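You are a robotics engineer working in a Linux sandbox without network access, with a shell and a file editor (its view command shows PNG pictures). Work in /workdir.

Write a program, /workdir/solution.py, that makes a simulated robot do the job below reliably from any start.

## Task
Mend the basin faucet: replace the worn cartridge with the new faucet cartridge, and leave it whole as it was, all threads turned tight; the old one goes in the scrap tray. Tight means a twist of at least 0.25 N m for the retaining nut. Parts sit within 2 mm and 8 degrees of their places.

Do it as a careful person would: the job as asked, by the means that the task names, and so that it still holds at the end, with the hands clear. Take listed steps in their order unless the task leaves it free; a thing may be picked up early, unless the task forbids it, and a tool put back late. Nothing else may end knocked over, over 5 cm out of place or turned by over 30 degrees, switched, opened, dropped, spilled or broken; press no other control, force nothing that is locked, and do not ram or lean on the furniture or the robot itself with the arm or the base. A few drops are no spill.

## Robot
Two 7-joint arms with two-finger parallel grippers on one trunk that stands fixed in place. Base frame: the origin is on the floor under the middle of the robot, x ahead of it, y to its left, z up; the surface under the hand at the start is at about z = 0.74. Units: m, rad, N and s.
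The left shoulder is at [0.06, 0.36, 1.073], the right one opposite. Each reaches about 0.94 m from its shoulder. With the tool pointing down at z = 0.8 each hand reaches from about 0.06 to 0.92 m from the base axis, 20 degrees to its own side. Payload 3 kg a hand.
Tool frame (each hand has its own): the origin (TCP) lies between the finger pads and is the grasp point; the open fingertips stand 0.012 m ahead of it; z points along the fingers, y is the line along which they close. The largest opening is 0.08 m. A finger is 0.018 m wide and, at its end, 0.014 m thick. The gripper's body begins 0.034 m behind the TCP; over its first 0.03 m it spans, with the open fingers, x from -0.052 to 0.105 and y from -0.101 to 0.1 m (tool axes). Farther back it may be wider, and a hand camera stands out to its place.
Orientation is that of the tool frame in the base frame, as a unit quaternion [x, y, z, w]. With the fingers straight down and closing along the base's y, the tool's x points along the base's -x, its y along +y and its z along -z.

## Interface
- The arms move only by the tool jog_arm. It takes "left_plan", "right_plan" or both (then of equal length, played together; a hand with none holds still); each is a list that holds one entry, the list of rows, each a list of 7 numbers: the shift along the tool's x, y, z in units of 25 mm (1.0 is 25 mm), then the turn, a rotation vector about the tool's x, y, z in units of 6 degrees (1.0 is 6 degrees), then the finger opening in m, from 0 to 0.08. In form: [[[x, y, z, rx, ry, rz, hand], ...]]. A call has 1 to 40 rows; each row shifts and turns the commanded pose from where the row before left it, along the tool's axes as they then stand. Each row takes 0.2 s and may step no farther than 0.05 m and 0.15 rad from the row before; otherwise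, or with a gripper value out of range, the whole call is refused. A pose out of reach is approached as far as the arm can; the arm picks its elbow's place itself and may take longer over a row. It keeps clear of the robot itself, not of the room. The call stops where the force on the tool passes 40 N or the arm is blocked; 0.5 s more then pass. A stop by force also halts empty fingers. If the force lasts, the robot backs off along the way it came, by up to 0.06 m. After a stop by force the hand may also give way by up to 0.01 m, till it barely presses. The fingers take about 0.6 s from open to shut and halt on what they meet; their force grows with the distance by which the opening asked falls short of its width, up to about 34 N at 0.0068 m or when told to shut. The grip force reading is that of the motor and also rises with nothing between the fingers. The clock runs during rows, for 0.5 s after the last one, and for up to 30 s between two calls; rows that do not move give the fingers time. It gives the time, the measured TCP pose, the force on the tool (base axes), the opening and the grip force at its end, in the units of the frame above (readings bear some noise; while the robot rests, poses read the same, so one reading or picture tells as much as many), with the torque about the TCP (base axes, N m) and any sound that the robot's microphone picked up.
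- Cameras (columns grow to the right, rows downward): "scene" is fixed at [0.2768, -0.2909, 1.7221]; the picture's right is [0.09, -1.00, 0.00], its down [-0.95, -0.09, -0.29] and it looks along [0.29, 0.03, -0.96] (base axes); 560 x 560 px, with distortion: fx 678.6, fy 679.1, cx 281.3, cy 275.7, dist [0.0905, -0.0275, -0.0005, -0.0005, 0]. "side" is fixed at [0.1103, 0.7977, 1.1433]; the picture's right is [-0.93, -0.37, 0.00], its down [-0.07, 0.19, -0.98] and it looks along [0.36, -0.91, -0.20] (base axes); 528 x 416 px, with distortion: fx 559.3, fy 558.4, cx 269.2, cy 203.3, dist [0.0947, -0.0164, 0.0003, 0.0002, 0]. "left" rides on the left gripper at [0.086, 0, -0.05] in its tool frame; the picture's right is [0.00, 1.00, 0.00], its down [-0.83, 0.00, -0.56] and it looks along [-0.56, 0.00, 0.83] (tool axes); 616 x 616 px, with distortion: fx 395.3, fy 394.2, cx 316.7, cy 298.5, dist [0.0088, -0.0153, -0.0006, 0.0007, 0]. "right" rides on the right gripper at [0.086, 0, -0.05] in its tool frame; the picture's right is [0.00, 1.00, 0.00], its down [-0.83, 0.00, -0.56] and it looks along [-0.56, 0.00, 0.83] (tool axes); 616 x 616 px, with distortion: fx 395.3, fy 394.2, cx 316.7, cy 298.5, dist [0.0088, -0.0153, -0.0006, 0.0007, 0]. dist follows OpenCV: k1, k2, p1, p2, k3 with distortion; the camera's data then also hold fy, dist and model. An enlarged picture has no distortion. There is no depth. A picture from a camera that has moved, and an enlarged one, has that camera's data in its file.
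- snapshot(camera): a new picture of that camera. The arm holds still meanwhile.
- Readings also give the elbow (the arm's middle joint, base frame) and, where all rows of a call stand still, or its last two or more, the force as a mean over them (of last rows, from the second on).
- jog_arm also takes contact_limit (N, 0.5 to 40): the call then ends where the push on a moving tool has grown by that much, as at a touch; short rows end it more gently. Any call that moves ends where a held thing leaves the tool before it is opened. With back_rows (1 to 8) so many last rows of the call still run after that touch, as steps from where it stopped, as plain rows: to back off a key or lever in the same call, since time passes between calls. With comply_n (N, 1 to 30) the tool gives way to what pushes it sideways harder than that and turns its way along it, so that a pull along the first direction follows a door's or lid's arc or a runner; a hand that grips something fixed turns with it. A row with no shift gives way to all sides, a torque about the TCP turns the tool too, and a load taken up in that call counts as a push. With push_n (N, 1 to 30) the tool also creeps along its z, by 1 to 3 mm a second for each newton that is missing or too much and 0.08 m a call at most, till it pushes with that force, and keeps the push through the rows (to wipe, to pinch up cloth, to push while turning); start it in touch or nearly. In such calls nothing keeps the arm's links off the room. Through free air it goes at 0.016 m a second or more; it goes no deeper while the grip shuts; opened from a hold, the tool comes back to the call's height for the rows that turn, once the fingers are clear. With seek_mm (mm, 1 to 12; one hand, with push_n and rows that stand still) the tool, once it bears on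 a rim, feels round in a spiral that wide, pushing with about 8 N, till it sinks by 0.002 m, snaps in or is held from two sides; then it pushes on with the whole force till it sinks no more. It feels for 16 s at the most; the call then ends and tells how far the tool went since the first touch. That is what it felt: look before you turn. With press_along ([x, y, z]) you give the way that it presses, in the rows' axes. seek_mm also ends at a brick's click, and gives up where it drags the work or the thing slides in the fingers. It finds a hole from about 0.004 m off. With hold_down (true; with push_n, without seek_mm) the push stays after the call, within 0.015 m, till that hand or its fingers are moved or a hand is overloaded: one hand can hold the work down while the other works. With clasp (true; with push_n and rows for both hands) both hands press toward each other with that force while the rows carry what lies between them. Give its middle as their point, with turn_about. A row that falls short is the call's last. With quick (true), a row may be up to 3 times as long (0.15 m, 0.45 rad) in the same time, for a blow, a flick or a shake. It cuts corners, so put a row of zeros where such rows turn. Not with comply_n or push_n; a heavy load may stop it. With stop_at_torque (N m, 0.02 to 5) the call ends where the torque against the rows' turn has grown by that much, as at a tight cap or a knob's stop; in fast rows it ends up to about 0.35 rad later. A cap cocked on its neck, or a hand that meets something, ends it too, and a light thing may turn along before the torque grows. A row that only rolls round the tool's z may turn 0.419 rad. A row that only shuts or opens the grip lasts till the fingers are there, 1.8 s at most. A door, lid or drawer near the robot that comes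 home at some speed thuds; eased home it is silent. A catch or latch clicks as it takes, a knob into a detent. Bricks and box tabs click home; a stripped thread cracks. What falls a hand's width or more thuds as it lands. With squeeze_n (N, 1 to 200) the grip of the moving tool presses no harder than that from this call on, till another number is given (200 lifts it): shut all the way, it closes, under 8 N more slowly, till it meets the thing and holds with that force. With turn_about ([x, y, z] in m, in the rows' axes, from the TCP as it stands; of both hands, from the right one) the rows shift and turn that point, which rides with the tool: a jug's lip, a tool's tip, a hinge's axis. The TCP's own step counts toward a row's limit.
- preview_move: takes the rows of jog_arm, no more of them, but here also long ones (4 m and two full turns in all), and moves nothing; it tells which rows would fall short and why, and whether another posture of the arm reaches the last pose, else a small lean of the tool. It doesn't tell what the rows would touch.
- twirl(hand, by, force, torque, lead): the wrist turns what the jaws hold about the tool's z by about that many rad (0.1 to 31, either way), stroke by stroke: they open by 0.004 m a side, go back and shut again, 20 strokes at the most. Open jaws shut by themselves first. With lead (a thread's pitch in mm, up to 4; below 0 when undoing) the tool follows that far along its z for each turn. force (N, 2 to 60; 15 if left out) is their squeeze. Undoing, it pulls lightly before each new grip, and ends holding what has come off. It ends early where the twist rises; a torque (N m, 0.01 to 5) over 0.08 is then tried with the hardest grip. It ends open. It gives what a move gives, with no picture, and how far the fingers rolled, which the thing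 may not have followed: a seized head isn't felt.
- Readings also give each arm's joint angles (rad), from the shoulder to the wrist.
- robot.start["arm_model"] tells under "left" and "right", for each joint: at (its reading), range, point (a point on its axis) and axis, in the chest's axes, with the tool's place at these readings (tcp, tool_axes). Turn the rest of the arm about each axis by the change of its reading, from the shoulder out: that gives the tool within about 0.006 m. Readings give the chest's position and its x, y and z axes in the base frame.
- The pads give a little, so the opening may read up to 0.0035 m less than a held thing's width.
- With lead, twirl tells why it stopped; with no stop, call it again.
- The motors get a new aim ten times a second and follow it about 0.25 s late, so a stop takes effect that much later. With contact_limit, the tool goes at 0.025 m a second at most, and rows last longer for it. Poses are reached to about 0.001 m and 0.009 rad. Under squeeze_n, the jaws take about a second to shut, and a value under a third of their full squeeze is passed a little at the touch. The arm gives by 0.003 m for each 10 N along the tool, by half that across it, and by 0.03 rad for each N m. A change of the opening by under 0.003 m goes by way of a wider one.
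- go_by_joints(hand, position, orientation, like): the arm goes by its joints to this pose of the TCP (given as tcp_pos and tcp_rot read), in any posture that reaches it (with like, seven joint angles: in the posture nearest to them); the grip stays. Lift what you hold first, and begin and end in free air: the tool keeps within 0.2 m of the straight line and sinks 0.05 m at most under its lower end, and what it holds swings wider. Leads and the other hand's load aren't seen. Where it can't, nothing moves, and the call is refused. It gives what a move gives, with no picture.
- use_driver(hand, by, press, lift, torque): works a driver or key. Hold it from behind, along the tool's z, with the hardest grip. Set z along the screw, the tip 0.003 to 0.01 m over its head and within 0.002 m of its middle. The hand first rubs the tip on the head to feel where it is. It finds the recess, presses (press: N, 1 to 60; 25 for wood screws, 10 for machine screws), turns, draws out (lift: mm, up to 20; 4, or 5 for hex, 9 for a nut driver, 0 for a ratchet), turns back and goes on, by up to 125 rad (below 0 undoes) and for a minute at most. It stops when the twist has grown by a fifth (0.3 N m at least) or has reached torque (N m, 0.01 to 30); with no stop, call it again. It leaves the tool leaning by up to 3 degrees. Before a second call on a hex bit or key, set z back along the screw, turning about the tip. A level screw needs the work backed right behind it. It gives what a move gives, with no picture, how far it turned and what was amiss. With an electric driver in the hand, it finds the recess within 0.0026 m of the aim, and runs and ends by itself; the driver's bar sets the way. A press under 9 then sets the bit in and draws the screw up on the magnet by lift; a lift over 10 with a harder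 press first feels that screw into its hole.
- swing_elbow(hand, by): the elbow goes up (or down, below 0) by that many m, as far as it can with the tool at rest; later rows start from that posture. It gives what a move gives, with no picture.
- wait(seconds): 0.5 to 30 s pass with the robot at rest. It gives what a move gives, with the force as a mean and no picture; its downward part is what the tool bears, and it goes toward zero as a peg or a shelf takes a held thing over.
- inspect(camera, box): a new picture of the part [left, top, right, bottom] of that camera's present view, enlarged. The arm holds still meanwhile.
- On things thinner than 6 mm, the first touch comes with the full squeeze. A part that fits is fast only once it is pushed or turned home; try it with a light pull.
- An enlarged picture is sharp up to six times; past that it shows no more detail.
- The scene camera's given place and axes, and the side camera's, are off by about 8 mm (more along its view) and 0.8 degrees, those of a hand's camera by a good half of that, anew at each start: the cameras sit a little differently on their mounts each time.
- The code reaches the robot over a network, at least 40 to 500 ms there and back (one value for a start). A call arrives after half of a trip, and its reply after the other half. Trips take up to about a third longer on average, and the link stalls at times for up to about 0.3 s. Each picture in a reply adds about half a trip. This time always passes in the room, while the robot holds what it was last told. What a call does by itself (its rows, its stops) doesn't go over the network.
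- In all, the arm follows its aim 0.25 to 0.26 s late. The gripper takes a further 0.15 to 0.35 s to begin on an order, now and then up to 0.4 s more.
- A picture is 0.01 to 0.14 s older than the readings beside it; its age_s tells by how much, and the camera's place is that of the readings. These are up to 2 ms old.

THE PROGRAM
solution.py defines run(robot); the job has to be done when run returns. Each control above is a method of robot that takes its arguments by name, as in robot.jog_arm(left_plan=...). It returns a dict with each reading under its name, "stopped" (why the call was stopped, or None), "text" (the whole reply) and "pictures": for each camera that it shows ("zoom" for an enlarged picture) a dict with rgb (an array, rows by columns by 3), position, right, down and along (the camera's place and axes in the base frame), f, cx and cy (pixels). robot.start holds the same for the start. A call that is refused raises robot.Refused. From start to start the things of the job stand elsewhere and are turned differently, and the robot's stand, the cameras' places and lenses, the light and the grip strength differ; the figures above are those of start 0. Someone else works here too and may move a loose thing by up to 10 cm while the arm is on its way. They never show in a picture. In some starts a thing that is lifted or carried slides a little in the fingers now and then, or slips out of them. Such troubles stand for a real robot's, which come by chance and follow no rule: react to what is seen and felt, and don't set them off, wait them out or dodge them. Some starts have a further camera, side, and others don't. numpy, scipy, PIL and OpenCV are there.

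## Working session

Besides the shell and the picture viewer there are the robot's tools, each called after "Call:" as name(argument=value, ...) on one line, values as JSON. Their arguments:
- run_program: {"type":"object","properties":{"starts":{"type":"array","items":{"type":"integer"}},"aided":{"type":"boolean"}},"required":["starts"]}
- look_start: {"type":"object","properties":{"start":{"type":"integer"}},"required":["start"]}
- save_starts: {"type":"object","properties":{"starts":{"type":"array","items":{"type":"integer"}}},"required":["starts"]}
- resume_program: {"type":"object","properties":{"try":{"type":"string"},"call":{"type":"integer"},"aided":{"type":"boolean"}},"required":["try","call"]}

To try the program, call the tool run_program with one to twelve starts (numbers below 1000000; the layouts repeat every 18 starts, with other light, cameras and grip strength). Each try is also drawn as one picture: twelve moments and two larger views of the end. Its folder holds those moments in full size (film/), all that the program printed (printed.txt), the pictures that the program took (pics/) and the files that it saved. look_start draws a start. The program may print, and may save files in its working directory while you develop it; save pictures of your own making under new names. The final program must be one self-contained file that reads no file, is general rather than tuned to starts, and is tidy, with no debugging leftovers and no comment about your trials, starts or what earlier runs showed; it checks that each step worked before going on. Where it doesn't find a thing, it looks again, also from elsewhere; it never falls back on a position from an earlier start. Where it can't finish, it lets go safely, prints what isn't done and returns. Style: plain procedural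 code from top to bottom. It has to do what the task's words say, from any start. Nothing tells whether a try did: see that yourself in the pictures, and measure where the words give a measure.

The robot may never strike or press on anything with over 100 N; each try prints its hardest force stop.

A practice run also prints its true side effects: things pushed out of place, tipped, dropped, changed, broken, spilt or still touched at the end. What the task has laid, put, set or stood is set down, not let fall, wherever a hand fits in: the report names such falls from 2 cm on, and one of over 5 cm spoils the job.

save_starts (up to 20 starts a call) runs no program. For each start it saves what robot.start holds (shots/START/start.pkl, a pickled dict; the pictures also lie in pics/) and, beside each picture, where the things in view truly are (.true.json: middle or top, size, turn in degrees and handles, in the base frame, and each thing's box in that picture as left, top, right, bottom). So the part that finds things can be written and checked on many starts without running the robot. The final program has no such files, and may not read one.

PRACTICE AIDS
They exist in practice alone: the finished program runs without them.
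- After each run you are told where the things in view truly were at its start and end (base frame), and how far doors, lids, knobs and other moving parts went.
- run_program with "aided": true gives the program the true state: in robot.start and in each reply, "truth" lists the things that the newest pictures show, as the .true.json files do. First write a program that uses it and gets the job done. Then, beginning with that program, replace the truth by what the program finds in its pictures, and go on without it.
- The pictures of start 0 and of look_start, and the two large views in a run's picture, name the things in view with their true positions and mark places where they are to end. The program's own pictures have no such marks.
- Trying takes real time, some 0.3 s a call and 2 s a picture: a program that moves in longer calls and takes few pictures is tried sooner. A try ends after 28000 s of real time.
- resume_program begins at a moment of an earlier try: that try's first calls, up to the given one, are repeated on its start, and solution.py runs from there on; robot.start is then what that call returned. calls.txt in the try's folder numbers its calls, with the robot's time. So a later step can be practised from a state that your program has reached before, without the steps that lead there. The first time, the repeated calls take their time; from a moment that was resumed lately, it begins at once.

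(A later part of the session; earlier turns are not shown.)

```bash
cd /workdir; cat dev/p/f_find.py
```

```text
# ---------------------------------------------------------------- fitting a shape to a picture

def depth_inside(view, solids, pixels):
    """By how many pixels each pixel lies inside the outline of the solids."""
    depth = np.full(len(pixels), -1e4)
    for solid in solids:
        corners = project(view, solid)
        corners = corners[cv2.convexHull(np.float32(corners), returnPoints=False)[:, 0]]
        normals = (np.roll(corners, -1, axis=0) - corners)[:, ::-1] * [-1, 1]
        normals /= np.linalg.norm(normals, axis=1, keepdims=True) + 1e-9
        depth = np.maximum(depth, (pixels @ normals.T - (corners * normals).sum(1)).min(1))
    return depth


def outline_depth(view, item, pose, pixels):
    coloured = item.coloured if abs(pose[1][2, 2]) > 0.5 else item.coloured_lying
    return np.minimum(depth_inside(view, placed(coloured, *pose), pixels),
                      -depth_inside(view, placed(item.pale, *pose), pixels))


def pixels_round(view, item, pose, margin, stride):
    corners = project(view, np.vstack(placed(item.solids, *pose)))
    low, high = np.clip([corners.min(0) - margin, corners.max(0) + margin], -300, 900)
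    return lattice(np.arange(low[0], high[0] + 1, stride), np.arange(low[1], high[1] + 1, stride), [0])[:, :2]


def visible(view, pixels):
    columns, rows = np.clip(pixels, 0, np.array(view.hidden.shape[::-1]) - 1).astype(int).T
    return in_picture(view, pixels) & (view.hidden[rows, columns] == 0)


def edge_points(view, image, item, pose, reach):
    """The sharpest edges of the image within reach of the thing's outline. A mask counts where it falls outward."""
    stride = max(1.0, item.radius * scale_at(view, pose[0]) / 30)
    pixels = pixels_round(view, item, pose, stride, stride)
    depth = outline_depth(view, item, pose, pixels)
    pixels, depth = pixels[np.abs(depth) < stride / 2], depth[np.abs(depth) < stride / 2]
    if len(pixels) == 0:
        return pixels
    inward = np.stack([outline_depth(view, item, pose, pixels + nudge) - depth for nudge in 0.1 * np.eye(2)], 1) / 0.1
    steps = np.linspace(-1, 1, 49) * max(reach * scale_at(view, pose[0]), 2.5)
    lines = pixels[:, None] + (steps - depth[:, None])[..., None] * inward[:, None]
    values = sample(image, lines)
    rise = values[:, 6:] - values[:, :-6]
    rise = np.linalg.norm(rise, axis=2) if image.ndim == 3 else cv2.blur(rise, (5, 1))
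    best = rise.argmax(1)
    points = lines[np.arange(len(lines)), best + 3]
    sharp = rise.max(1) > 0.2 * np.percentile(rise.max(1), 80)
    return points[(best > 0) & (best < rise.shape[1] - 1) & sharp & visible(view, points)]


def moved(item, pose, frame, doubt, x):
    """The pose shifted along the frame's axes and turned about them, by x times each doubt that is not zero."""
    change = np.array(doubt, float)
    change[change > 0] *= x
    pivot, turn = pose[0] + pose[1][:, 2] * max(item.hold, item.middle), turned(frame @ change[3:])
    return pivot + frame @ change[:3] + turn @ (pose[0] - pivot), turn @ pose[1]


def fit_pose(sights, item, pose, frame, doubt, reach):
    """Moves the pose till the thing's outline in each view lies on the edges of its mask, then on those of the picture."""
    def misfit(x, edges, allowance):
        now = moved(item, pose, frame, doubt, x)
        errors = np.concatenate([outline_depth(view, item, now, points) / scale_at(view, pose[0]) for view, points in edges])
        return np.r_[errors / (1 + (errors / allowance) ** 2) ** 0.25 / 0.0002 * np.sqrt(30 / len(errors)), x]

    x = np.zeros(np.count_nonzero(doubt))
    pictures = [(view, cv2.GaussianBlur(np.float32(view.rgb), (0, 0), 0.7)) for view, _ in sights]
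    for images, span in ((sights, reach), (sights, reach / 2), (sights, 0.003), (pictures, 0.001), (pictures, 0.0007)):
        edges = [(view, edge_points(view, image, item, moved(item, pose, frame, doubt, x), span)) for view, image in images]
        if sum(len(points) for _, points in edges) > 20:
            x = least_squares(misfit, x, args=(edges, span / 4), method="lm", max_nfev=60, xtol=1e-3, ftol=1e-3).x
    return moved(item, pose, frame, doubt, x)


def fit_lever(lever, sights, pose, frame, doubt):
    """The lever's pose that gives its dots the marks seen in these views."""
    def misfit(x):
        dots, errors = placed(lever.dots, *moved(lever, pose, frame, doubt, x)), [x]
        for view, marks in sights:
            rims = [project(view, dot) for dot in dots]
            expected = dot_marks(*[(rim.mean(0), np.cov(rim.T, bias=True) / 2) for rim in rims])
            errors.append((expected - marks) / scale_at(view, pose[0]) / DOT_NOISE)
        return np.concatenate(errors)

    fits = [least_squares(misfit, [0, 0, 0, 0, pitch, 0], method="lm") for pitch in (-2, -1, 0, 1, 2)]
    return moved(lever, pose, frame, doubt, min(fits, key=lambda fit: fit.cost).x)


def agreement(view, mask, item, pose, fineness=20):
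    """How well the thing in this pose explains the mask, from 0 to 1. It is low too if little of it is in sight."""
    scale = scale_at(view, pose[0])
    pixels = pixels_round(view, item, pose, 0.008 * scale, max(1, item.radius * scale / fineness))
    depth, shown = outline_depth(view, item, pose, pixels), visible(view, pixels)
    inside = (depth > 0) & shown
    seen = (sample(mask, pixels) > 0.5 - 0.001 * np.sign(depth)) & shown & (depth > -0.008 * scale)
    return (inside & seen).sum() / max((inside | seen).sum(), item.least_shown * (depth > 0).sum(), 1)


def edge_support(view, item, pose):
    """Of the edges near the thing's outline, the share that lies on it."""
    points = edge_points(view, cv2.GaussianBlur(np.float32(view.rgb), (0, 0), 0.7), item, pose, 0.004)
    return (np.abs(outline_depth(view, item, pose, points)) < 0.0013 * scale_at(view, pose[0])).sum() / max(len(points), 20)


def likeness(view, mask, item, pose):
    """The mask of a colourless thing is blurred by glare, so its edges count too."""
    return agreement(view, mask, item, pose) * (0.7 + 0.7 * edge_support(view, item, pose) if item.colour == "other" else 1)


def best_pose(view, mask, item, poses, fineness=20):
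    return max(poses, key=lambda pose: agreement(view, mask, item, pose, fineness))


def best_cover(sights, item, poses, shifts):
    """Of these poses about one middle, each with any of the shifts, the one that covers most of the masks and least else."""
    middle, play, steps, covers = middle_of(item, poses[0]), 18, np.arange(-60, 61), 0
    for view, mask in sights:
        stride = item.radius * scale_at(view, middle) / 10
        pixels = project(view, middle) + stride * lattice(steps, steps, [0])[:, :2]
        votes = np.float32((2 * sample(mask, pixels) - 1) * visible(view, pixels)).reshape(len(steps), -1)
        inner = pixels.reshape(*votes.shape, 2)[play:-play, play:-play]
        shapes = [outline_depth(view, item, pose, inner.reshape(-1, 2)).reshape(inner.shape[:2]) > 0 for pose in poses]
        places = play + (project(view, middle + shifts) - project(view, middle)) / stride
        covers += np.array([sample(cv2.matchTemplate(votes, np.float32(shape), cv2.TM_CCORR), places) for shape in shapes])
    pose, by = np.unravel_index(covers.argmax(), covers.shape)
    return poses[pose][0] + shifts[by], poses[pose][1]


# ---------------------------------------------------------------- finding things

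def clutter(job, view):
    """The pixels that show mapped things, what lies beyond the table, or a colourless patch too broad for a part."""
    pixels = np.dstack(np.indices(view.hidden.shape)[::-1])
    scale = scale_at(view, at_height(view, view.centre, job.table))
    patches = cv2.morphologyEx(np.uint8(shade(job, view, "other") > 0.5), cv2.MORPH_CLOSE, np.ones((5, 5)))
    covered = distance_from(distance_from(patches <= view.hidden) > 0.03 * scale) < 0.04 * scale
    heights = np.where(job.edge_distance < 0.008, 0.001, job.heights)
    for level in (0, 0.015, 0.03, 0.05, 0.08, 0.12):
        covered |= map_value(job, heights, at_height(view, pixels, job.table + level)) > level
    return covered


def screened(job, view, item):
    """The view, knowing what else may hide a thing on the table or, for the colourless lever, be taken for it."""
    result = SimpleNamespace(**vars(view))
    for other in (job.faucet, job.tray, *job.parts):
        if other is not item and other.position is not None:
            solids = placed(other.solids, *(held_pose(job) if other is job.held else (other.position, other.axes)))
            lowest = 0 if item is job.lever and other is not job.tray else job.table + 0.033
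            covered = shadow(view, [solid for solid in solids if solid[:, 2].max() > lowest])
            if other is job.faucet or cv2.mean(shade(job, view, other.colour), covered)[0] > 0.15:
                result.hidden = result.hidden | covered
    if item is job.lever:
        result.hidden |= clutter(job, result)
    return result


def held_pose(job):
    position, axes = tool_pose(job)
    return position + axes @ job.in_hand[0], axes @ job.in_hand[1]


def in_work_area(job, view, point):
    """Whether a point is near the faucet and, if behind it where pictures of the parts may stand, seen on bare table."""
    offset = (point - job.faucet.position) @ job.faucet.axes
    sight = np.linspace(point * [1, 1, 0], view.position - UP * job.table, 40)
    bare = (map_value(job, job.heights, sight) <= sight[:, 2]).all() and map_value(job, job.edge_distance, point) > 0.02
    return (offset[0] > -0.09 or bare) and np.linalg.norm(offset) < 0.45


def in_tray(job, point):
    return job.tray.position is not None and \
        (np.abs((point - job.tray.position) @ job.tray.axes)[:2] < [0.068, 0.053]).all()


def under_spout(job, points, within=0.0):
    return gap(UNDER_SPOUT, (points - job.faucet.position) @ job.faucet.axes) <= within


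def resting_poses(job, item, centre, stance, count, first_yaw=0.0):
    """The thing resting in that stance with its middle over that point, turned to so many yaws."""
    on_plate = gap(PLATE[None], [(centre - job.faucet.position) @ job.faucet.axes * [1, 1, 0]]) == 0
    level = job.table + (0 if item is job.tray else PLATE[1, 2] if on_plate else TRAY_FLOOR * in_tray(job, centre))
    centre = np.r_[centre[:2], level + item.middle * stance[2, 2] - (item.points @ stance[2]).min()]
    all_axes = [turned(UP * yaw) @ stance for yaw in first_yaw + np.arange(count) * 2 * np.pi / count]
    return [(centre - item.middle * axes[:, 2], axes) for axes in all_axes]


def middle_of(item, pose=None):
    position, axes = pose or (item.position, item.axes)
    return position + item.middle * axes[:, 2]


def other_end_up(item, pose):
    axes = pose[1] * [1, -1, -1]
    return middle_of(item, pose) - item.middle * axes[:, 2], axes


def bore_edge(view, nut):
    """How strongly an edge runs round in the nut's nearer face, or None if too little of that face shows."""
    sight = view.position - middle_of(nut)
    facing = sight @ nut.axes[:, 2] / np.linalg.norm(sight)
    rings = np.array([turned_solid((radius, nut.middle * (1 + np.sign(facing)))) for radius in np.linspace(0.017, 0.0245, 16)])
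    pixels = project(view, nut.position + rings @ nut.axes.T)
    shown = visible(view, pixels[0]) & visible(view, pixels[-1])
    if abs(facing) < 0.35 or shown.mean() < 0.4:
        return None
    values = np.log(sample(cv2.GaussianBlur(np.float32(view.rgb[..., 0]), (0, 0), 1), pixels[:, shown]) + 10)
    return np.median(np.abs(values[3:] - values[:-3]).max(0))


def note_pose(job, view, item, pose):
    """Notes where a thing is. The nut is taken to have the same end up as before, unless the view shows the other."""
    reverse = item is job.nut and pose[1][:, 2] @ item.axes[:, 2] < 0
    item.position, item.axes = other_end_up(item, pose) if reverse else pose
    edge = bore_edge(view, item) if item is job.nut else None
    if edge is not None and (edge > BORE_EDGE) == ((view.position - middle_of(item)) @ item.axes[:, 2] > 0):
        item.position, item.axes = other_end_up(item, (item.position, item.axes))


def candidates(job, view, mask, item):
    """The middles of the mask's patches that are near the faucet and of about the thing's size."""
    blobs = cv2.morphologyEx(np.uint8((mask >= 0.5) & (view.hidden == 0)), cv2.MORPH_OPEN, np.ones((3, 3)))
    labels, weights = cv2.connectedComponents(blobs)[1].ravel(), np.where(mask > 0.5, 1, 0.2)
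    areas, rows, columns = [np.bincount(labels, (weights * values).ravel())[1:] for values in (1, *np.indices(mask.shape))]
    centres = at_height(view, np.c_[columns / areas, rows / areas], job.table + item.middle)
    return [centre for centre, area in zip(centres, areas)
            if 0.25 < area / np.pi / (item.radius * scale_at(view, centre)) ** 2 < 4 and in_work_area(job, view, centre)]


def fit_stance(job, view, mask, item, centre, stance):
    """The pose near the centre in which the thing, resting in that stance, fits the view best."""
    doubt, steps = [0.03, 0.03, 0, 0, 0, 0.3], np.arange(-18, 19) * item.radius / 10
    pose = best_cover([(view, mask)], item, resting_poses(job, item, centre, stance, 60), lattice(steps, steps, [0]))
    pose = fit_pose([(view, mask)], item, pose, np.eye(3), doubt, 0.4 * item.radius)
    poses = resting_poses(job, item, middle_of(item, pose), stance, 36, yaw_of((pose[1] @ stance.T)[:, 0]))
    return fit_pose([(view, mask)], item, best_pose(view, mask, item, poses, 40), np.eye(3), doubt, 0.25 * item.radius)


def spot(job, item, view):
    """Notes where the view shows the thing on the table; tells whether it does."""
    if item is job.lever and spot_dots(job, view):
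        return True
    view, mask = screened(job, view, item), shade(job, view, item.colour)
    best = LIKENESS, None
    for centre, stance in product(candidates(job, view, mask, item), item.stances):
        if best[0] < 1 or item is job.lever:
            pose = fit_stance(job, view, mask, item, centre, stance)
            as_before = item.position is not None and np.linalg.norm((middle_of(item, pose) - middle_of(item))[:2]) < 0.02
            score = likeness(view, mask, item, pose) - 0.05 * (stance is not item.stances[0]) + 0.12 * as_before
            if score > best[0] and stands_free(job, view, item, pose):
                best = score, pose
    if best[1]:
        note_pose(job, view, item, best[1])
    return bool(best[1])


def stands_free(job, view, item, pose):
    """Whether the thing is clear of the faucet's body and the ground shows round it, unlike round a printed picture."""
    if np.linalg.norm((part_points(item, *pose) - job.faucet.position)[:, :2], axis=1).min() < 0.024:
        return False
    scale = scale_at(view, pose[0])
    pixels = pixels_round(view, item, pose, 0.025 * scale, 4)
    depth = depth_inside(view, placed(item.solids, *pose), pixels) / scale
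    pixels = pixels[(depth < -0.003) & (depth > -0.025) & visible(view, pixels)]
    return len(pixels) > 0 and sample(shade(job, view, "other"), pixels).mean() < 0.85


def sight_dots(job, near, within):
    """An enlarged view of the lever's dots with their marks, in a list; it is empty if none show near that point."""
    view = look(job)
    scale = scale_at(view, near)
    for marks in dot_pairs(view, scale)[:4]:
        offset = (marks[:2] - project(view, near)) / scale
        if np.linalg.norm(offset) < within:
            point = near + offset @ view.axes[:2]
            close = corrected(enlarge(job, job.hand, view, point, 0.02), job.mount)
            for close_marks in dot_pairs(close, scale_at(close, point)):
                if are_dots(close_marks, scale_at(close, point)):
                    return [(close, close_marks)]
    return []


def lever_from_dots(view, marks, level, lean=0.0):
    """The pose of the lever if its dots show so at that level and it leans so far toward its handle."""
    red, blue = at_height(view, dot_pixels(marks), level)
    axes = Rotation.from_euler("ZY", [yaw_of(red - blue) + np.pi / 2, lean]).as_matrix()
    return (red + blue) / 2 - HUB_HEIGHT * axes[:, 2], axes


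def shows_dots(lever):
    return tilt_of(lever.axes) < 1.2


def top_of(pose):
    return pose[0] + HUB_HEIGHT * pose[1][:, 2]


def measure_lever(job):
    """Looks at the lever from above and at a slant, and notes how it stands or leans; tells whether it is there."""
    lever, sights = job.lever, []
    top = top_of((lever.position, lever.axes))
    overlook(job, top, top[2] - job.table + 0.15)
    sights += sight_dots(job, top, 0.045)
    if not sights:
        return False
    pose = lever_from_dots(*sights[0], top[2])
    travel(job, top_of(pose) + 0.04 * UP, downward(nearest_wrist_yaw(job, back_yaw(pose[1]))))
    sights += sight_dots(job, top_of(pose), 0.04)
    lever.position, lever.axes = fit_lever(lever, sights, pose, pose[1], [0.03, 0.03, 0.03, 0.2, 0.5, 0.5])
    for lean in (0, LEAN_ON_HANDLE):
        pose = lever_from_dots(*sights[-1], top_of((lever.position, lever.axes))[2], lean)
        if (np.abs(turn_between(pose[1], lever.axes))[:2] < [0.17, 0.07]).all():
            lever.position, lever.axes = pose
    return True


def spot_dots(job, view):
    """Notes an upright lever where its dots show in the view and again in an enlarged one; tells whether they do."""
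    level = job.table + HUB_HEIGHT
    for marks in dot_pairs(view, scale_at(view, at_height(view, view.centre, level)))[:6]:
        pose = lever_from_dots(view, marks, level)
        if in_work_area(job, view, pose[0]) and sight_dots(job, top_of(pose), 0.005):
            job.lever.position, job.lever.axes = pose
            return True
    return False


def overlook(job, point, height):
    """Brings the camera straight over the point."""
    heights, points = height_map(job, 0.012), hand_points(0.08)
    now = yaw_of(-job.aim_axes[:, 0])
    options = []
    for yaw in wrist_yaws(job, np.radians(20)):
        axes = downward(yaw, -0.35)
        position = np.r_[point[:2], job.table + height] - axes @ CAMERA_PLACE
        aside = (position - 0.2 * axes[:, 2] - job.top) @ job.outward
        cost = 0.01 * abs(wrap(yaw - now)) + 0.015 * (yaw - job.neutral) ** 2 + 0.6 * max(aside - 0.17, 0)
        options.append((cost - min(clearance(job, heights, points, position, axes), 0.06), position, axes))
    job.opening = 0.08
    travel(job, *min(options, key=lambda option: option[0])[1:])


def peek_under_spout(job):
    """Looks from both sides for the dots of a lever under the spout; tells whether they show."""
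    point = job.faucet.position + job.faucet.axes @ UNDER_SPOUT[0].mean(0)
    for side in (-1, 1):
        yaw = nearest_wrist_yaw(job, job.yaw + side * np.pi / 2)
        travel(job, point - 0.05 * heading(yaw) + 0.1 * UP, downward(yaw))
        if spot_dots(job, look(job)):
            return True
    return False


def measure_loose(job, item):
    """Measures a thing that has just been spotted on the table; tells whether it is there."""
    middle = middle_of(item)
    covered = under_spout(job, middle, 0.012)
    if item is job.lever and shows_dots(item):
        return covered or measure_lever(job)
    close = look(job, middle, 0.11 if item is job.lever else 2.5 * item.radius)
    there = spot(job, item, close) and np.linalg.norm((middle_of(item) - middle)[:2]) < 0.02
    return (item is job.lever and covered and peek_under_spout(job)) or there


def find(job, item):
    """Looks for a thing on the table, first where it was and then from other places, and measures it from above."""
    front, glimpses = job.faucet.position - 0.12 * heading(job.yaw), []
    points = [front + offset for offset in (0, -0.2 * job.outward, 0.1 * job.outward,
                                            0.13 * heading(job.yaw) - 0.2 * job.outward, 0.15 * heading(job.yaw))]
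    if item.position is not None:
        points.insert(0, middle_of(item))
    for index, point in enumerate(points):
        overlook(job, point, 0.33 if index else 0.26)
        for _ in range(4):
            view = look(job)
            if not spot(job, item, view):
                glimpses += candidates(job, view, shade(job, view, item.colour), item)
                break
            centred, point = np.linalg.norm((middle_of(item) - point)[:2]) < 0.012, middle_of(item)
            if (centred or under_spout(job, point, 0.012)) and measure_loose(job, item):
                return
            overlook(job, point, 0.26)
        if index == 1 and item is job.lever and peek_under_spout(job):
            return
    while glimpses and item is not job.lever and item is not job.tray:
        point = min(glimpses, key=lambda glimpse: np.linalg.norm(glimpse - job.faucet.position))
        if np.linalg.norm(point - job.faucet.position) < 0.3 and find_perched(job, item, point + 0.05 * UP):
            return
        glimpses = [glimpse for glimpse in glimpses if np.linalg.norm(glimpse - point) > 0.06]
    raise GiveUp("the " + item.name + " was not found")


def check_place(job, item):
    """Measures a thing again from near by, if enough of it is in sight; tells whether it may still be there."""
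    pose = item.position, item.axes
    if item is job.lever:
        view = screened(job, look(job), item)
        if not shows_dots(item) or not visible(view, project(view, [top_of(pose)])).all():
            return True
        sights = sight_dots(job, top_of(pose), 0.01)
        if sights:
            item.position, item.axes = fit_lever(item, sights, pose, np.eye(3), [0.005, 0.005, 1e-4, 1e-3, 1e-3, 0.1])
        return bool(sights)
    view = look(job) if over_faucet(job, item) else screened(job, look(job), item)
    pixels = pixels_round(view, item, pose, 0, 3)
    if visible(view, pixels[outline_depth(view, item, pose, pixels) > 0]).mean() < 0.45:
        return True
    mask = shade(job, view, item.colour)
    pose = fit_pose([(view, mask)], item, pose, np.eye(3), [0.005, 0.005, 0, 0, 0, 0], 0.005)
    there = agreement(view, mask, item, pose) > LIKENESS
    if there:
        note_pose(job, view, item, pose)
    return there


def over_faucet(job, part):
    return np.linalg.norm((part.position - job.faucet.position)[:2]) < 0.07 and part.position[2] > job.table + 0.06


def on_axis(job, part):
    return over_faucet(job, part) and np.linalg.norm((part.position - job.faucet.position)[:2]) < 0.008 \
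        and tilt_of(part.axes) < 0.12


def find_on_axis(job, part):
    """Looks whether the nut or a cartridge is on the faucet's axis, and notes how high."""
    job.opening = 0.08
    travel(job, part.position + UP * (part.hold + 0.06), downward(job.yaw))
    view = look(job, middle_of(part), 0.055)
    mask = shade(job, view, part.colour)
    poses = [(part.position + UP * rise, part.axes) for rise in np.arange(0, 0.031, 0.003)]
    pose = fit_pose([(view, mask)], part, best_pose(view, mask, part, poses), np.eye(3), [0.0005, 0.0005, 0.01, 0, 0, 0], 0.004)
    part.position, part.axes = pose
    return agreement(view, mask, part, pose) > LIKENESS


def find_on_faucet(job, part):
    """Looks whether the part is on the faucet, and notes how it sits."""
    seat(job, part)
    if part is job.lever:
        return measure_lever(job) and over_faucet(job, part)
    if job.fast and find_on_axis(job, part):
        return True
    return find_perched(job, part, job.faucet.position + 0.11 * UP) and over_faucet(job, part)


def fit_freely(job, sights, part, point):
    """The pose near the point that fits several views best, at any height and tilt, and how well it does."""
    def posed(middle, all_axes):
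        return [(middle - part.middle * axes[:, 2], axes) for axes in all_axes]

    across, heights, steps = np.arange(-0.072, 0.073, 0.004), np.arange(0, 0.17, 0.004), np.arange(-10, 11) * 0.002
    space = lattice(point[0] + across, point[1] + across, job.table + heights)
    inside = np.min([sample(mask, project(view, space)) * visible(view, project(view, space)) for view, mask in sights], 0)
    middle = space[gaussian_filter(inside.reshape(len(across), len(across), -1), 150 * part.radius).argmax()]
    leans = [turned(tilt * heading(yaw)) for tilt in np.linspace(0, np.pi / (2 if part is job.nut else 1), 11)
             for yaw in np.linspace(0, 2 * np.pi, 1 + int(20 * np.sin(tilt)), endpoint=False)]
    for _ in range(2):
        pose = best_cover(sights, part, posed(middle, leans), lattice(steps, steps, steps))
        middle = middle_of(part, pose)
    pose = fit_pose(sights, part, pose, pose[1], [0.01, 0.01, 0.01, 0.3, 0.3, 0], 0.005)
    spins = [pose[1] @ turned(UP * spin) for spin in np.arange(36) * np.pi / 18]
    pose = max(posed(middle_of(part, pose), spins), key=lambda pose: sum(agreement(*sight, part, pose, 40) for sight in sights))
    pose = fit_pose(sights, part, pose, pose[1], [0.005, 0.005, 0.005, 0.1, 0.1, 0.3], 0.004)
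    return pose, np.mean([agreement(*sight, part, pose) for sight in sights])


def open_sight(job, view, part):
    """The view and the part's mask in it. Where something may stand before the part, its absence tells nothing."""
    mask = shade(job, view, part.colour)
    view.hidden |= screened(job, view, part).hidden & cv2.dilate(np.uint8(mask < 0.5), np.ones((5, 5)))
    return view, mask


def find_perched(job, part, point):
    """Looks from three sides for a part that rests on something near that point; tells whether it is there."""
    sights = []
    job.opening = 0.08
    for turn in (0, -1.2, 1.2):
        travel(job, point + 0.1 * UP, downward(job.neutral + turn))
        sights.append(open_sight(job, look(job, point, 0.075), part))
    pose, score = fit_freely(job, sights, part, point)
    if score > 0.7:
        note_pose(job, sights[0][0], part, pose)
    return score > 0.7


def measure_held(job):
    """Measures how the part sits in the fingers now; tells whether it could."""
    part, (position, axes), pose = job.held, tool_pose(job), held_pose(job)
    if part is job.lever:
        sights = shows_dots(part) and sight_dots(job, top_of(pose), 0.04)
        if not sights:
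            return False
        pose = fit_lever(part, sights, pose, axes, [0.001, 0.001, 0.008, 0.01, 0.5, 0.05])
    else:
        view = look(job)
        mask = shade(job, view, part.colour)
        poses = [(pose[0] - UP * slide, pose[1]) for slide in np.arange(-0.012, 0.018, 0.002)]
        pose = fit_pose([(view, mask)], part, best_pose(view, mask, part, poses), axes,
                        [0.0005, 0.001, 0.01, 0, 0.02, 0], 0.004)
        if agreement(view, mask, part, pose) < 0.75:
            return False
    job.in_hand = axes.T @ (pose[0] - position), axes.T @ pose[1]
    return True
```

```bash
cd /workdir; cat dev/p/g_handle.py
```

```text
# ---------------------------------------------------------------- taking a part

def wrist_yaws(job, step=np.radians(10)):
    return job.neutral + np.arange(-WRIST_RANGE, WRIST_RANGE + 1e-6, step)


def nearest_wrist_yaw(job, yaw, room=WRIST_RANGE):
    return job.neutral + np.clip(wrap(yaw - job.neutral), -room, room)


def wrist_turn(job, yaw):
    return abs(wrap(yaw - job.neutral))


def tilt_of(axes):
    return np.arccos(np.clip(axes[2, 2], -1, 1))


def back_yaw(axes):
    """The way that a hand's camera looks, or the way from a part's front to its back."""
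    return yaw_of(np.cross(UP, axes[:, 1] * np.sign(axes[2, 2] + 1e-9)))


def stroke_start(job, sense):
    """The hand's yaw at the start of a stroke on the nut; sense is 1 to do it up and -1 to undo it."""
    return nearest_wrist_yaw(job, job.yaw, WRIST_RANGE - STROKE / 2) + sense * STROKE / 2


def fitting_axes(job, part, axes_in_hand):
    """How the hand must be turned to put the part on the faucet, or None if it can't be."""
    axes = job.faucet.axes @ axes_in_hand.T
    if part is job.nut:
        axes = turned(UP * (stroke_start(job, 1) - back_yaw(axes))) @ axes
    upright = tilt_of(-axes) < (0.06 if part is job.nut else 0.15)
    return axes if upright and wrist_turn(job, back_yaw(axes)) < WRIST_RANGE + 0.01 else None


def unrest(job, part, axes):
    """How badly a part comes to rest if let go so: below 1 it will stand, at 1 it lies flat, above 2 it will not."""
    tilt = tilt_of(axes)
    if tilt < 0.7 * np.arctan2(part.radius, part.middle):
        return tilt
    height = part.middle * axes[2, 2] - (part.points @ axes[2]).min()
    return 1 + min(8 * abs(tilt - np.pi / 2), 1.2) + 0.5 * abs(np.sin(2 * tilt)) + 30 * max(height - part.radius, 0) \
        + 2 * abs(axes[2, 0]) * (part is job.lever)


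def grip_places(job, part):
    """Where the fingers can go on a part as it stands or lies: a point, how much higher, the width, the hand's yaws."""
    axis, both_ways = part.axes[:, 2], np.array([0, np.pi])
    point, length = part.position + part.hold * axis, part.points[:, 2].max()
    spare = part.spare if axis[2] > 0.6 else 0.004
    if np.hypot(*axis[:2]) < (0.6 if part.sides == 4 else 0.17):
        if part is job.nut:
            point = middle_of(part) + UP * (part.hold - part.middle)
        places = [(point, spare, part.width, back_yaw(part.axes) + np.arange(part.sides) * 2 * np.pi / part.sides)]
    else:
        places = [(point if part is job.lever else middle_of(part), spare, 2 * part.radius, yaw_of(axis) + both_ways)]
    if abs(axis[2]) < 0.17:
        over_bore = 0.02 * UP * (part is job.nut)
        places += [(part.position + axis * length / 2 + over_bore, 0.002, length, yaw_of(axis) + np.pi / 2 + both_ways)] \
            * (part is not job.lever)
    elif part is job.lever:
        places += [(part.position + part.axes @ on_handle, 0.002 if axis[2] > 0 else 0.01, HANDLE_WIDTH,
                    yaw_of(part.axes[:, 0]) + both_ways) for on_handle in ((0.04, 0, 0.023), (0.068, 0, 0.027))]
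    return places


def failed_before(failures, axes):
    """A cost for turning the hand much as it was in earlier failures."""
    return 0.4 * sum(np.linalg.norm(turn_between(axes, other)) < 0.35 for other in failures)


def grip_cost(job, part, width, yaw, pitch):
    """Low for a hand that is at ease and can put the part on the faucet, or at least stand it up."""
    axes = downward(yaw, pitch)
    cost = 0.2 * abs(pitch) + 0.01 * wrist_turn(job, yaw) + max(wrist_turn(job, yaw) - WRIST_RANGE, 0)
    cost += failed_before(job.failed_grips, axes)
    if part is job.old:
        return cost + 0.5 * (width > 2 * part.radius)
    fitting = fitting_axes(job, part, axes.T @ part.axes) if width == part.width else None
    cost += 1 if fitting is None else 0.05 * abs(wrap(back_yaw(fitting) - job.yaw)) + tilt_of(-fitting)
    return cost + min(unrest(job, part, downward(yaw, later) @ axes.T @ part.axes) for later in PITCHES)


def grip_options(job, part, point, spare, width, yaws):
    """Ways to grip a part at one place. A leaning hand may come in sideways and grip short of the middle."""
    level, hand = part_points(part, part.position, part.axes)[:, 2].min(), hand_points(width)
    off_middle = np.linalg.norm((point - middle_of(part))[:2])
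    for yaw, pitch in product(yaws, PITCHES):
        axes, back = downward(yaw, pitch), -np.sign(pitch) * heading(yaw)
        least_rise = max(level + 0.0015 - point[2] - (hand @ axes[2]).min(), 0)
        most_rise = spare + 0.007 * abs(pitch)
        if least_rise > most_rise or wrist_turn(job, yaw) > WRIST_LIMIT:
            continue
        cost = grip_cost(job, part, width, yaw, pitch) + 2 * off_middle + cramp(job, point[:2], axes)
        approaches = [(0, 0 * UP)]
        if abs(pitch) > 0.25:
            approaches += [(short * width / 2, 0.014 * UP + 0.06 * back) for short in (0, 0.3, 0.55)]
        for (short, way), rise, room in product(approaches, np.linspace(least_rise, most_rise, 3), (FINGER_ROOM, 0.011)):
            yield SimpleNamespace(cost=cost + 10 * rise + 40 * short + 0.3 * way.any() + 30 * (FINGER_ROOM - room),
                                  point=point + rise * UP + short * back, axes=axes, width=width,
                                  opening=min(width + room, 0.08), way=way)


def grip_room(part, option, own, around):
    """How near the hand comes to the part or to something else on its way to that grip."""
    boxes = hand_boxes(option.width + 0.009, option.opening)
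    offsets = [share * option.way for share in (0, 0.25, 0.5, 0.75) if option.way.any()] \
        + [option.way + height * UP for height in np.arange(0, 0.1, 0.008)]
    room = 0.004
    for (points, weight), offset in product(((own, 4 if part.sides == 4 else 1.3), (around, 1)), offsets):
        room = room and min(room, weight * gap(boxes, (points - option.point - offset) @ option.axes))
    return room


def brushing(part, others, way):
    """How much a part brushes against other things when it is moved that way."""
    own = part_points(part, part.position, part.axes)
    return sum((others.query(own + share * way)[0] < 0.003).mean() for share in np.linspace(0.25, 1, 7))


def choose_grip(job, part):
    own, around = part_points(part, part.position, part.axes), surroundings(job, part)
    others, best = KDTree(around), (np.inf, None)
    options = [option for place in grip_places(job, part) for option in grip_options(job, part, *place)]
    for option in sorted(options, key=lambda option: option.cost):
        if option.cost < best[0] and wrist_has_room(job, option.point + option.way, option.axes):
            room = grip_room(part, option, own, around)
            cost = option.cost + 400 * (0.004 - room) + 0.8 * under_spout(job, own + option.way)
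            if room > 0.0005 and cost < best[0]:
                cost += 30 * brushing(part, others, option.way) if option.way.any() else 0
                if cost < best[0] and reachable(job, option.point, option.axes):
                    best = cost, option
    return best[1]


def tried_before(job, places):
    """A cost for places that the present part was already meant to go to."""
    return sum(0.3 * (np.linalg.norm(places - place, axis=-1) < 0.05) for place in job.tried_places)


def shove_costs(job, part, around, direction):
    """A cost for each length of shove in that direction. It grows with contacts and falls with the room for a grip."""
    others, plan, costs = KDTree(around), KDTree(around[:, :2]), []
    point, _, width, yaws = grip_places(job, part)[0]
    coming_down = hand_boxes(width, width + FINGER_ROOM) - [[0, 0, 0.1], [0, 0, 0]]
    for way in np.outer(SHOVES, direction):
        end = (middle_of(part) + way)[:2]
        room = max(gap(coming_down, (around - point - way) @ downward(yaw)) for yaw in yaws[::1 + len(yaws) // 8])
        edge = map_value(job, job.edge_distance, part_points(part, part.position + way, part.axes)).min()
        gain = 80 * min(room, 0.012) + 10 * min(plan.query(end)[0], 0.07) \
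            + 4 * min(np.linalg.norm(end - job.faucet.position[:2]), 0.16)
        costs.append(3 * np.linalg.norm(way) + 3 * brushing(part, others, way) + tried_before(job, end)
                     + 60 * max(0.035 - edge, 0) - gain)
    return np.array(costs)


def shove_holds(job, part, direction):
    """Ways for the shut fingers to go at a part, from behind or onto its top: a cost, a pose to aim at, the approach."""
    own, hand = part_points(part, part.position, part.axes), hand_points(0)
    own = own[np.linalg.norm((own - middle_of(part))[:, :2], axis=1) < part.radius + 0.002]
    low, high = own[:, 2].min(), own[:, 2].max()
    rolls = part is not job.lever and abs(part.axes[2, 2]) < 0.6
    spots = [(10 * height + 0.5 * abs(aside) + 1.6 * (rolls and part is job.nut),
              middle_of(part) + aside * part.radius * np.cross(UP, direction), low + height, direction)
             for height, aside in product((0.004, 0.01, 0.024), (0, -0.6, 0.6)) if low + height < high - 0.008]
    spots.append((0.6 + rolls, own[own[:, 2] > high - 0.002].mean(0), high, -UP))
    yaws = [yaw for yaw in job.yaw + np.arange(24) * np.pi / 12 if wrist_turn(job, yaw) < WRIST_RANGE]
    for yaw, pitch in product(yaws, PITCHES[1::3]):
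        axes = downward(yaw, pitch)
        tip = np.r_[FINGERTIP * axes[:2, 2], (hand @ axes[2]).min()]
        strain = 0.2 * abs(pitch) + 0.03 * wrist_turn(job, yaw) + cramp(job, part.position[:2], axes) \
            + 3 * failed_before(job.failed_shoves, axes)
        for cost, point, level, approach in spots:
            slant = abs(pitch) if approach[2] else max(-axes[:, 2] @ direction, 0)
            yield cost + slant + strain, np.r_[point[:2], level] - tip, axes, approach


def choose_shove(job, part):
    """The hand's pose with the shut fingers just behind a part or over it, their way to it, and the way to shove it."""
    own, around = part_points(part, part.position, part.axes), surroundings(job, part)
    around = around[around[:, 2] > own[:, 2].min() + 0.002]
    boxes, best = hand_boxes(0, 0) + [[-0.003], [0.003]], (np.inf,)
    directions = [(shove_costs(job, part, around, way), way) for way in map(heading, job.yaw + np.arange(16) * np.pi / 8)]
    for way_costs, direction in sorted(directions, key=lambda option: option[0].min()):
        for cost, aim, axes, approach in sorted(shove_holds(job, part, direction), key=lambda hold: hold[0]):
            def run(points, start, way, boxes=boxes):
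                return free_run(boxes, (points - start) @ axes, way @ axes)

            if cost + way_costs.min() >= best[0]:
                break
            start = aim + approach * (run(own, aim - 0.12 * approach, approach, boxes[len(HAND):]) - 0.121)
            if np.linalg.norm(start - aim) > 0.12 or not wrist_has_room(job, start, axes):
                continue
            costs = np.where(SHOVES < run(around, start, direction), cost + way_costs, np.inf)
            if costs.min() < best[0] and all(
                    run(points, start, -axes[:, 2]) > 0.04 and run(points, start - 0.04 * axes[:, 2], UP) > 0.1
                    for points in (own, around)) and reachable(job, start, axes):
                best = costs.min(), start, axes, approach, SHOVES[costs.argmin()] * direction
    if len(best) == 1:
        raise GiveUp("the fingers can't get at the " + part.name)
    return best[1:]


def shove(job, part):
    """Moves a part that the fingers can't get round to where there is more room."""
    start, axes, approach, way = choose_shove(job, part)
    job.opening, entry = 0, start - 0.04 * axes[:, 2]
    job.failed_shoves.append(axes)
    if not travel(job, entry, axes) or np.linalg.norm((job.aim - entry)[:2]) > 0.01:
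        return
    keep_elbow_in(job, [(start, axes), (start + way, axes)])
    move(job, (entry, axes), (start, axes), step=0.004, contact_limit=5)
    if np.linalg.norm(job.aim - start) < 0.004:
        job.failed_shoves.pop()
        job.tried_places.append((middle_of(part) + way)[:2])
        if approach[2]:
            lower_to(job, start[2] - 0.008, force=3, step=0.002)
            shift(job, way, step=0.004, push_n=5, press_along=(approach @ axes).tolist())
        else:
            shift(job, way, step=0.003, contact_limit=8)
            shift(job, -0.004 * approach, step=0.004)
    move(job, (job.aim - 0.04 * axes[:, 2], job.aim_axes), step=0.005, contact_limit=12)


def note_held(job, part):
    position, axes = tool_pose(job)
    job.held, job.in_hand = part, (axes.T @ (part.position - position), axes.T @ part.axes)


def grips(job, width):
    return abs(reading(job, "grip_width") - width) < 0.0045


def grip(job, width):
    """Squeezes something that wide with full force, but no farther, so that it can't be shot from the fingers."""
    opening = job.opening
    set_fingers(job, width - SQUEEZE)
    if grips(job, width):
        return True
    set_fingers(job, opening)
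    return False


def come_down(job, point, axes):
    """Lowers the open fingers round a part; tells whether they got there."""
    settle(job, np.r_[point[:2], job.aim[2]], axes)
    if lower_to(job, point[2], force=5, step=0.004):
        there = job.aim[2] < point[2] + 0.002
        shift(job, UP * (0.001 if there else 0.02))
        return there
    return True


def take_loose(job, part):
    chosen = choose_grip(job, part)
    if not chosen or len(job.failed_grips) >= 3:
        job.failed_grips.clear()
        shove(job, part)
        return False
    job.opening = chosen.opening
    middle, axis = middle_of(part), part.axes[:, 2]
    there = travel(job, chosen.point + chosen.way + 0.035 * UP, chosen.axes) and check_place(job, part)
    if part.axes[:, 2] @ axis < 0:
        return False
    job.failed_grips.append(chosen.axes)
    point = chosen.point + middle_of(part) - middle
    if not (there and come_down(job, point + chosen.way, chosen.axes)):
        return False
    way_out = job.aim, job.aim_axes
    if chosen.way.any():
        shift(job, -chosen.way, step=0.004, contact_limit=5)
    gripped = grip(job, chosen.width)
    if gripped:
        job.failed_grips, job.failed_shoves = [], []
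        position, axes = tool_pose(job)
        part.position = part.position - axes[:, 1] * ((point - position) @ axes[:, 1])
        if chosen.width == job.new.width:
            part.axes = turned(UP * wrap(4 * (back_yaw(axes) - back_yaw(part.axes))) / 4) @ part.axes
        check_place(job, part)
        note_held(job, part)
    if chosen.way.any():
        move(job, way_out, step=0.004, contact_limit=12)
    return gripped


def take_from_faucet(job, part):
    axes = downward(stroke_start(job, -1) if part is job.nut else back_yaw(part.axes))
    point = part.position + part.hold * UP
    job.opening = part.width + FINGER_ROOM
    if not travel(job, point + 0.03 * UP, axes):
        return False
    keep_elbow_in(job, [(point, axes), *[(point, downward(stroke_start(job, 1)))] * (part is job.nut)])
    if not come_down(job, point, axes):
        return False
    if part is job.nut:
        undo_nut(job)
    if not grip(job, part.width):
        return False
    part.position = tool_pose(job)[0] - part.hold * UP
    note_held(job, part)
    return True


def lift(job):
    """Raises the held part till it is clear of what it stood on or in; tells whether it came.

    From under the spout it is first drawn out to the side.
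    """
    own = part_points(job.held, *held_pose(job))
    if under_spout(job, own):
        side = job.outward * np.sign((own.mean(0) - job.faucet.position) @ job.outward)
        reach = 0.018 - ((own - job.faucet.position) @ side).min()
        if shift(job, reach * side + 0.002 * UP, step=0.004, contact_limit=12):
            return False
    room = clearance(job, height_map(job, 0), part_points(job.held, *job.in_hand), job.aim, job.aim_axes)
    return not shift(job, UP * max(0.014 - room, 0.005), step=0.005)


def carry(job, goal, axes):
    """Takes the held part to just above the goal, higher after each bump; tells whether it could be measured there."""
    for margin in (0.018, 0.035, 0.06, 0.1):
        stopped = glide(job, *route(job, goal, axes, margin))
        if stopped:
            shift(job, 0.01 * UP, step=0.003, contact_limit=12)
        measured = measure_held(job)
        if not stopped:
            return measured
    raise GiveUp("the " + job.held.name + " kept bumping into something")


def release_opening(job):
    return min(float(reading(job, "grip_width")) + FINGER_ROOM, 0.08)


def release(job):
    part, job.held = job.held, None
    part.position, part.axes = held_pose(job)
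    set_fingers(job, release_opening(job))
    shift(job, -0.045 * job.aim_axes[:, 2], step=0.01)


# ---------------------------------------------------------------- setting a part down

def parking_places(job, part):
    """Free places for a part and the hand around it, best first, as rows of cost, x, y and the hand's yaw."""
    scrap = footprint(job, placed([drum(0.035, 0, 0.075)], job.tray.position, np.eye(3)))
    heights = np.maximum(height_map(job, 0.012, without=[part]), scrap)
    hold = max(part.hold, FINGERTIP)
    body = part_points(part, -UP * hold, np.eye(3)) * [1, -1, -1]
    points = np.vstack([hand_points(part.width + FINGER_ROOM), body])
    spots = job.faucet.position + lattice(*[np.arange(-0.32, 0.321, 0.008)] * 2, [0])
    offsets, edge = spots - job.faucet.position, map_value(job, job.edge_distance, spots)
    costs = (np.linalg.norm(offsets, axis=1) + 5 * np.maximum(offsets @ job.outward - 0.1, 0)
             + 2 * np.maximum(0.07 - edge, 0) + 5 * np.maximum(offsets @ heading(job.yaw) + 0.03, 0))
    usable = (map_value(job, heights, spots) == 0) & (edge > 0.038) & (costs < 0.6)
    spots, costs = spots[usable], costs[usable]
    places = []
    for yaw in wrist_yaws(job):
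        world = spots[:, None] + UP * hold + points @ downward(yaw).T
        free = (world[..., 2] - job.table - map_value(job, heights, world) > -0.001).all(1)
        free &= (map_value(job, job.edge_distance, world[:, -len(body):]) > 0.005).all(1)
        places += [(cost + 0.015 * (yaw - job.neutral) ** 2, *spot[:2], yaw)
                   for cost, spot in zip(costs[free], spots[free])]
    if not places:
        raise GiveUp("no room was found for the " + part.name)
    return np.array(sorted(places))


def leave_room_for_nut(job, places):
    """The lever's parking places, each weighed with the best place that it leaves for the nut."""
    places, nuts = places[:3000], parking_places(job, job.nut)[:3000]
    across = np.c_[-np.sin(nuts[:, 3]), np.cos(nuts[:, 3])]
    nut_and_fingers = nuts[:, None, 1:3] + [[-0.045], [0], [0.045]] * across[:, None]
    for place in places:
        handle = -heading(place[3])[:2]
        offsets = nut_and_fingers - place[1:3]
        gaps = np.linalg.norm(offsets - np.clip(offsets @ handle, 0, 0.08)[..., None] * handle, axis=2)
        place[0] += nuts[(gaps > [0.048, 0.066, 0.048]).all(1), 0].min(initial=1.0)
    return places[np.argsort(places[:, 0])]


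def righting_yaw(job, axes):
    """The hand's yaw for the next quarter turn of a part that lies so, or None if it will stand."""
    if axes[2, 2] > 0.6:
        return None
    if axes[2, 2] > -0.7:
        return yaw_of(-axes[:, 2])
    return min(yaw_of(axes[:, 1]) + np.array([0, np.pi]), key=lambda yaw: wrist_turn(job, yaw))


def choose_set_down(job, places, level):
    """The hand's pose that stands the held part at one of the places or lays it ready to be stood up; or None."""
    part, options = job.held, []
    hand, body = hand_points(release_opening(job)), part_points(part, *job.in_hand)
    points, brink = np.vstack([hand, body]), np.maximum(0.1 - map_value(job, job.edge_distance, places[:, 1:3]), 0)
    for pitch in PITCHES:
        lowest = (points @ downward(0, pitch)[2]).min()
        fall = (body @ downward(0, pitch)[2]).min() - lowest
        rest = abs(pitch) if part is job.old else unrest(job, part, downward(0, pitch) @ job.in_hand[1])
        for yaw in wrist_yaws(job) if fall < 0.012 else ():
            axes = downward(yaw, pitch)
            part_axes, middle = axes @ job.in_hand[1], axes @ middle_of(part, job.in_hand)
            next_yaw = None if part is job.old else righting_yaw(job, part_axes)
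            costs = places[:, 0] + rest + 10 * fall + 10 * brink * abs(pitch) + cramp(job, places[:, 1:3], axes)
            if next_yaw is None:
                costs += 0.1 * np.abs(wrap((yaw if part is job.nut else back_yaw(part_axes)) - places[:, 3]))
            else:
                costs += 0.1 * wrist_turn(job, next_yaw) + cramp(job, places[:, 1:3], downward(next_yaw, 0.6))
            options += [(cost, np.r_[place[1:3] - middle[:2], level - lowest], axes, place, next_yaw)
                        for cost, place in zip(costs, places)]
    heights = height_map(job, 0.007)
    for _, position, axes, place, next_yaw in sorted(options, key=lambda option: option[0]):
        if next_yaw is not None:
            next_grip = np.r_[place[1:3], level + 0.025], downward(next_yaw, 0.6)
            if not wrist_has_room(job, *next_grip) or clearance(job, heights, hand, *next_grip) < 0:
                continue
        on_table = map_value(job, job.edge_distance, position + body @ axes.T).min() > 0.05 * tilt_of(-axes)
        if on_table and clearance(job, heights, points, position, axes) > -0.001 and reachable(job, position, axes):
            return position, axes
    return None


def set_down(job, level):
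    """Lowers the held part till it stands or the hand all but does, and lets go of it; tells whether it got so low."""
    hand_down, part_down = [level - (points @ job.aim_axes[2]).min()
                            for points in (hand_points(release_opening(job)), part_points(job.held, *job.in_hand))]
    hand_down += TIP_ROOM
    touched = lower_to(job, max(hand_down, part_down - 0.015), step=0.002)
    if job.aim[2] > part_down + 0.018 or not touched and job.aim[2] > hand_down + 0.002:
        shift(job, 0.02 * UP, step=0.005)
        return False
    if job.held is job.lever and held_pose(job)[1][2, 0] < -0.2:
        lower_to(job, hand_down, force=14, step=0.002)
    release(job)
    return True


def park(job):
    places = parking_places(job, job.held)
    if job.held is job.lever and on_axis(job, job.nut) and shows_dots(job.lever):
        places = leave_room_for_nut(job, places)
    places = places[np.unique(np.round(places[:, 1:3] / 0.02), axis=0, return_index=True)[1]]
    places[:, 0] += tried_before(job, places[:, 1:3])
    for _ in range(6):
        before, pose = job.in_hand[1], choose_set_down(job, places, job.table)
        if not pose:
            break
        carry(job, *pose)
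        if np.linalg.norm(turn_between(before, job.in_hand[1])) < 0.1:
            if set_down(job, job.table):
                job.tried_places.append(pose[0][:2])
                return
            places = places[np.linalg.norm(places[:, 1:3] - pose[0][:2], axis=1) > 0.05]
    raise GiveUp("the " + job.held.name + " could not be set down")


def put_in_tray(job):
    """Sets the held part down in the tray; or on the table, if the tray has gone or the hand doesn't fit in so."""
    places = np.array([[10 * np.linalg.norm(offset), *(job.tray.position + job.tray.axes @ offset)[:2], job.yaw]
                       for offset in lattice([-0.012, 0, 0.012], [-0.012, 0, 0.012], [0])])
    pose = choose_set_down(job, places, job.table + TRAY_FLOOR)
    if pose:
        carry(job, pose[0] + 0.045 * UP, pose[1])
    if not (pose and check_place(job, job.tray) and set_down(job, job.table + TRAY_FLOOR)):
        park(job)
        find(job, job.tray)
```

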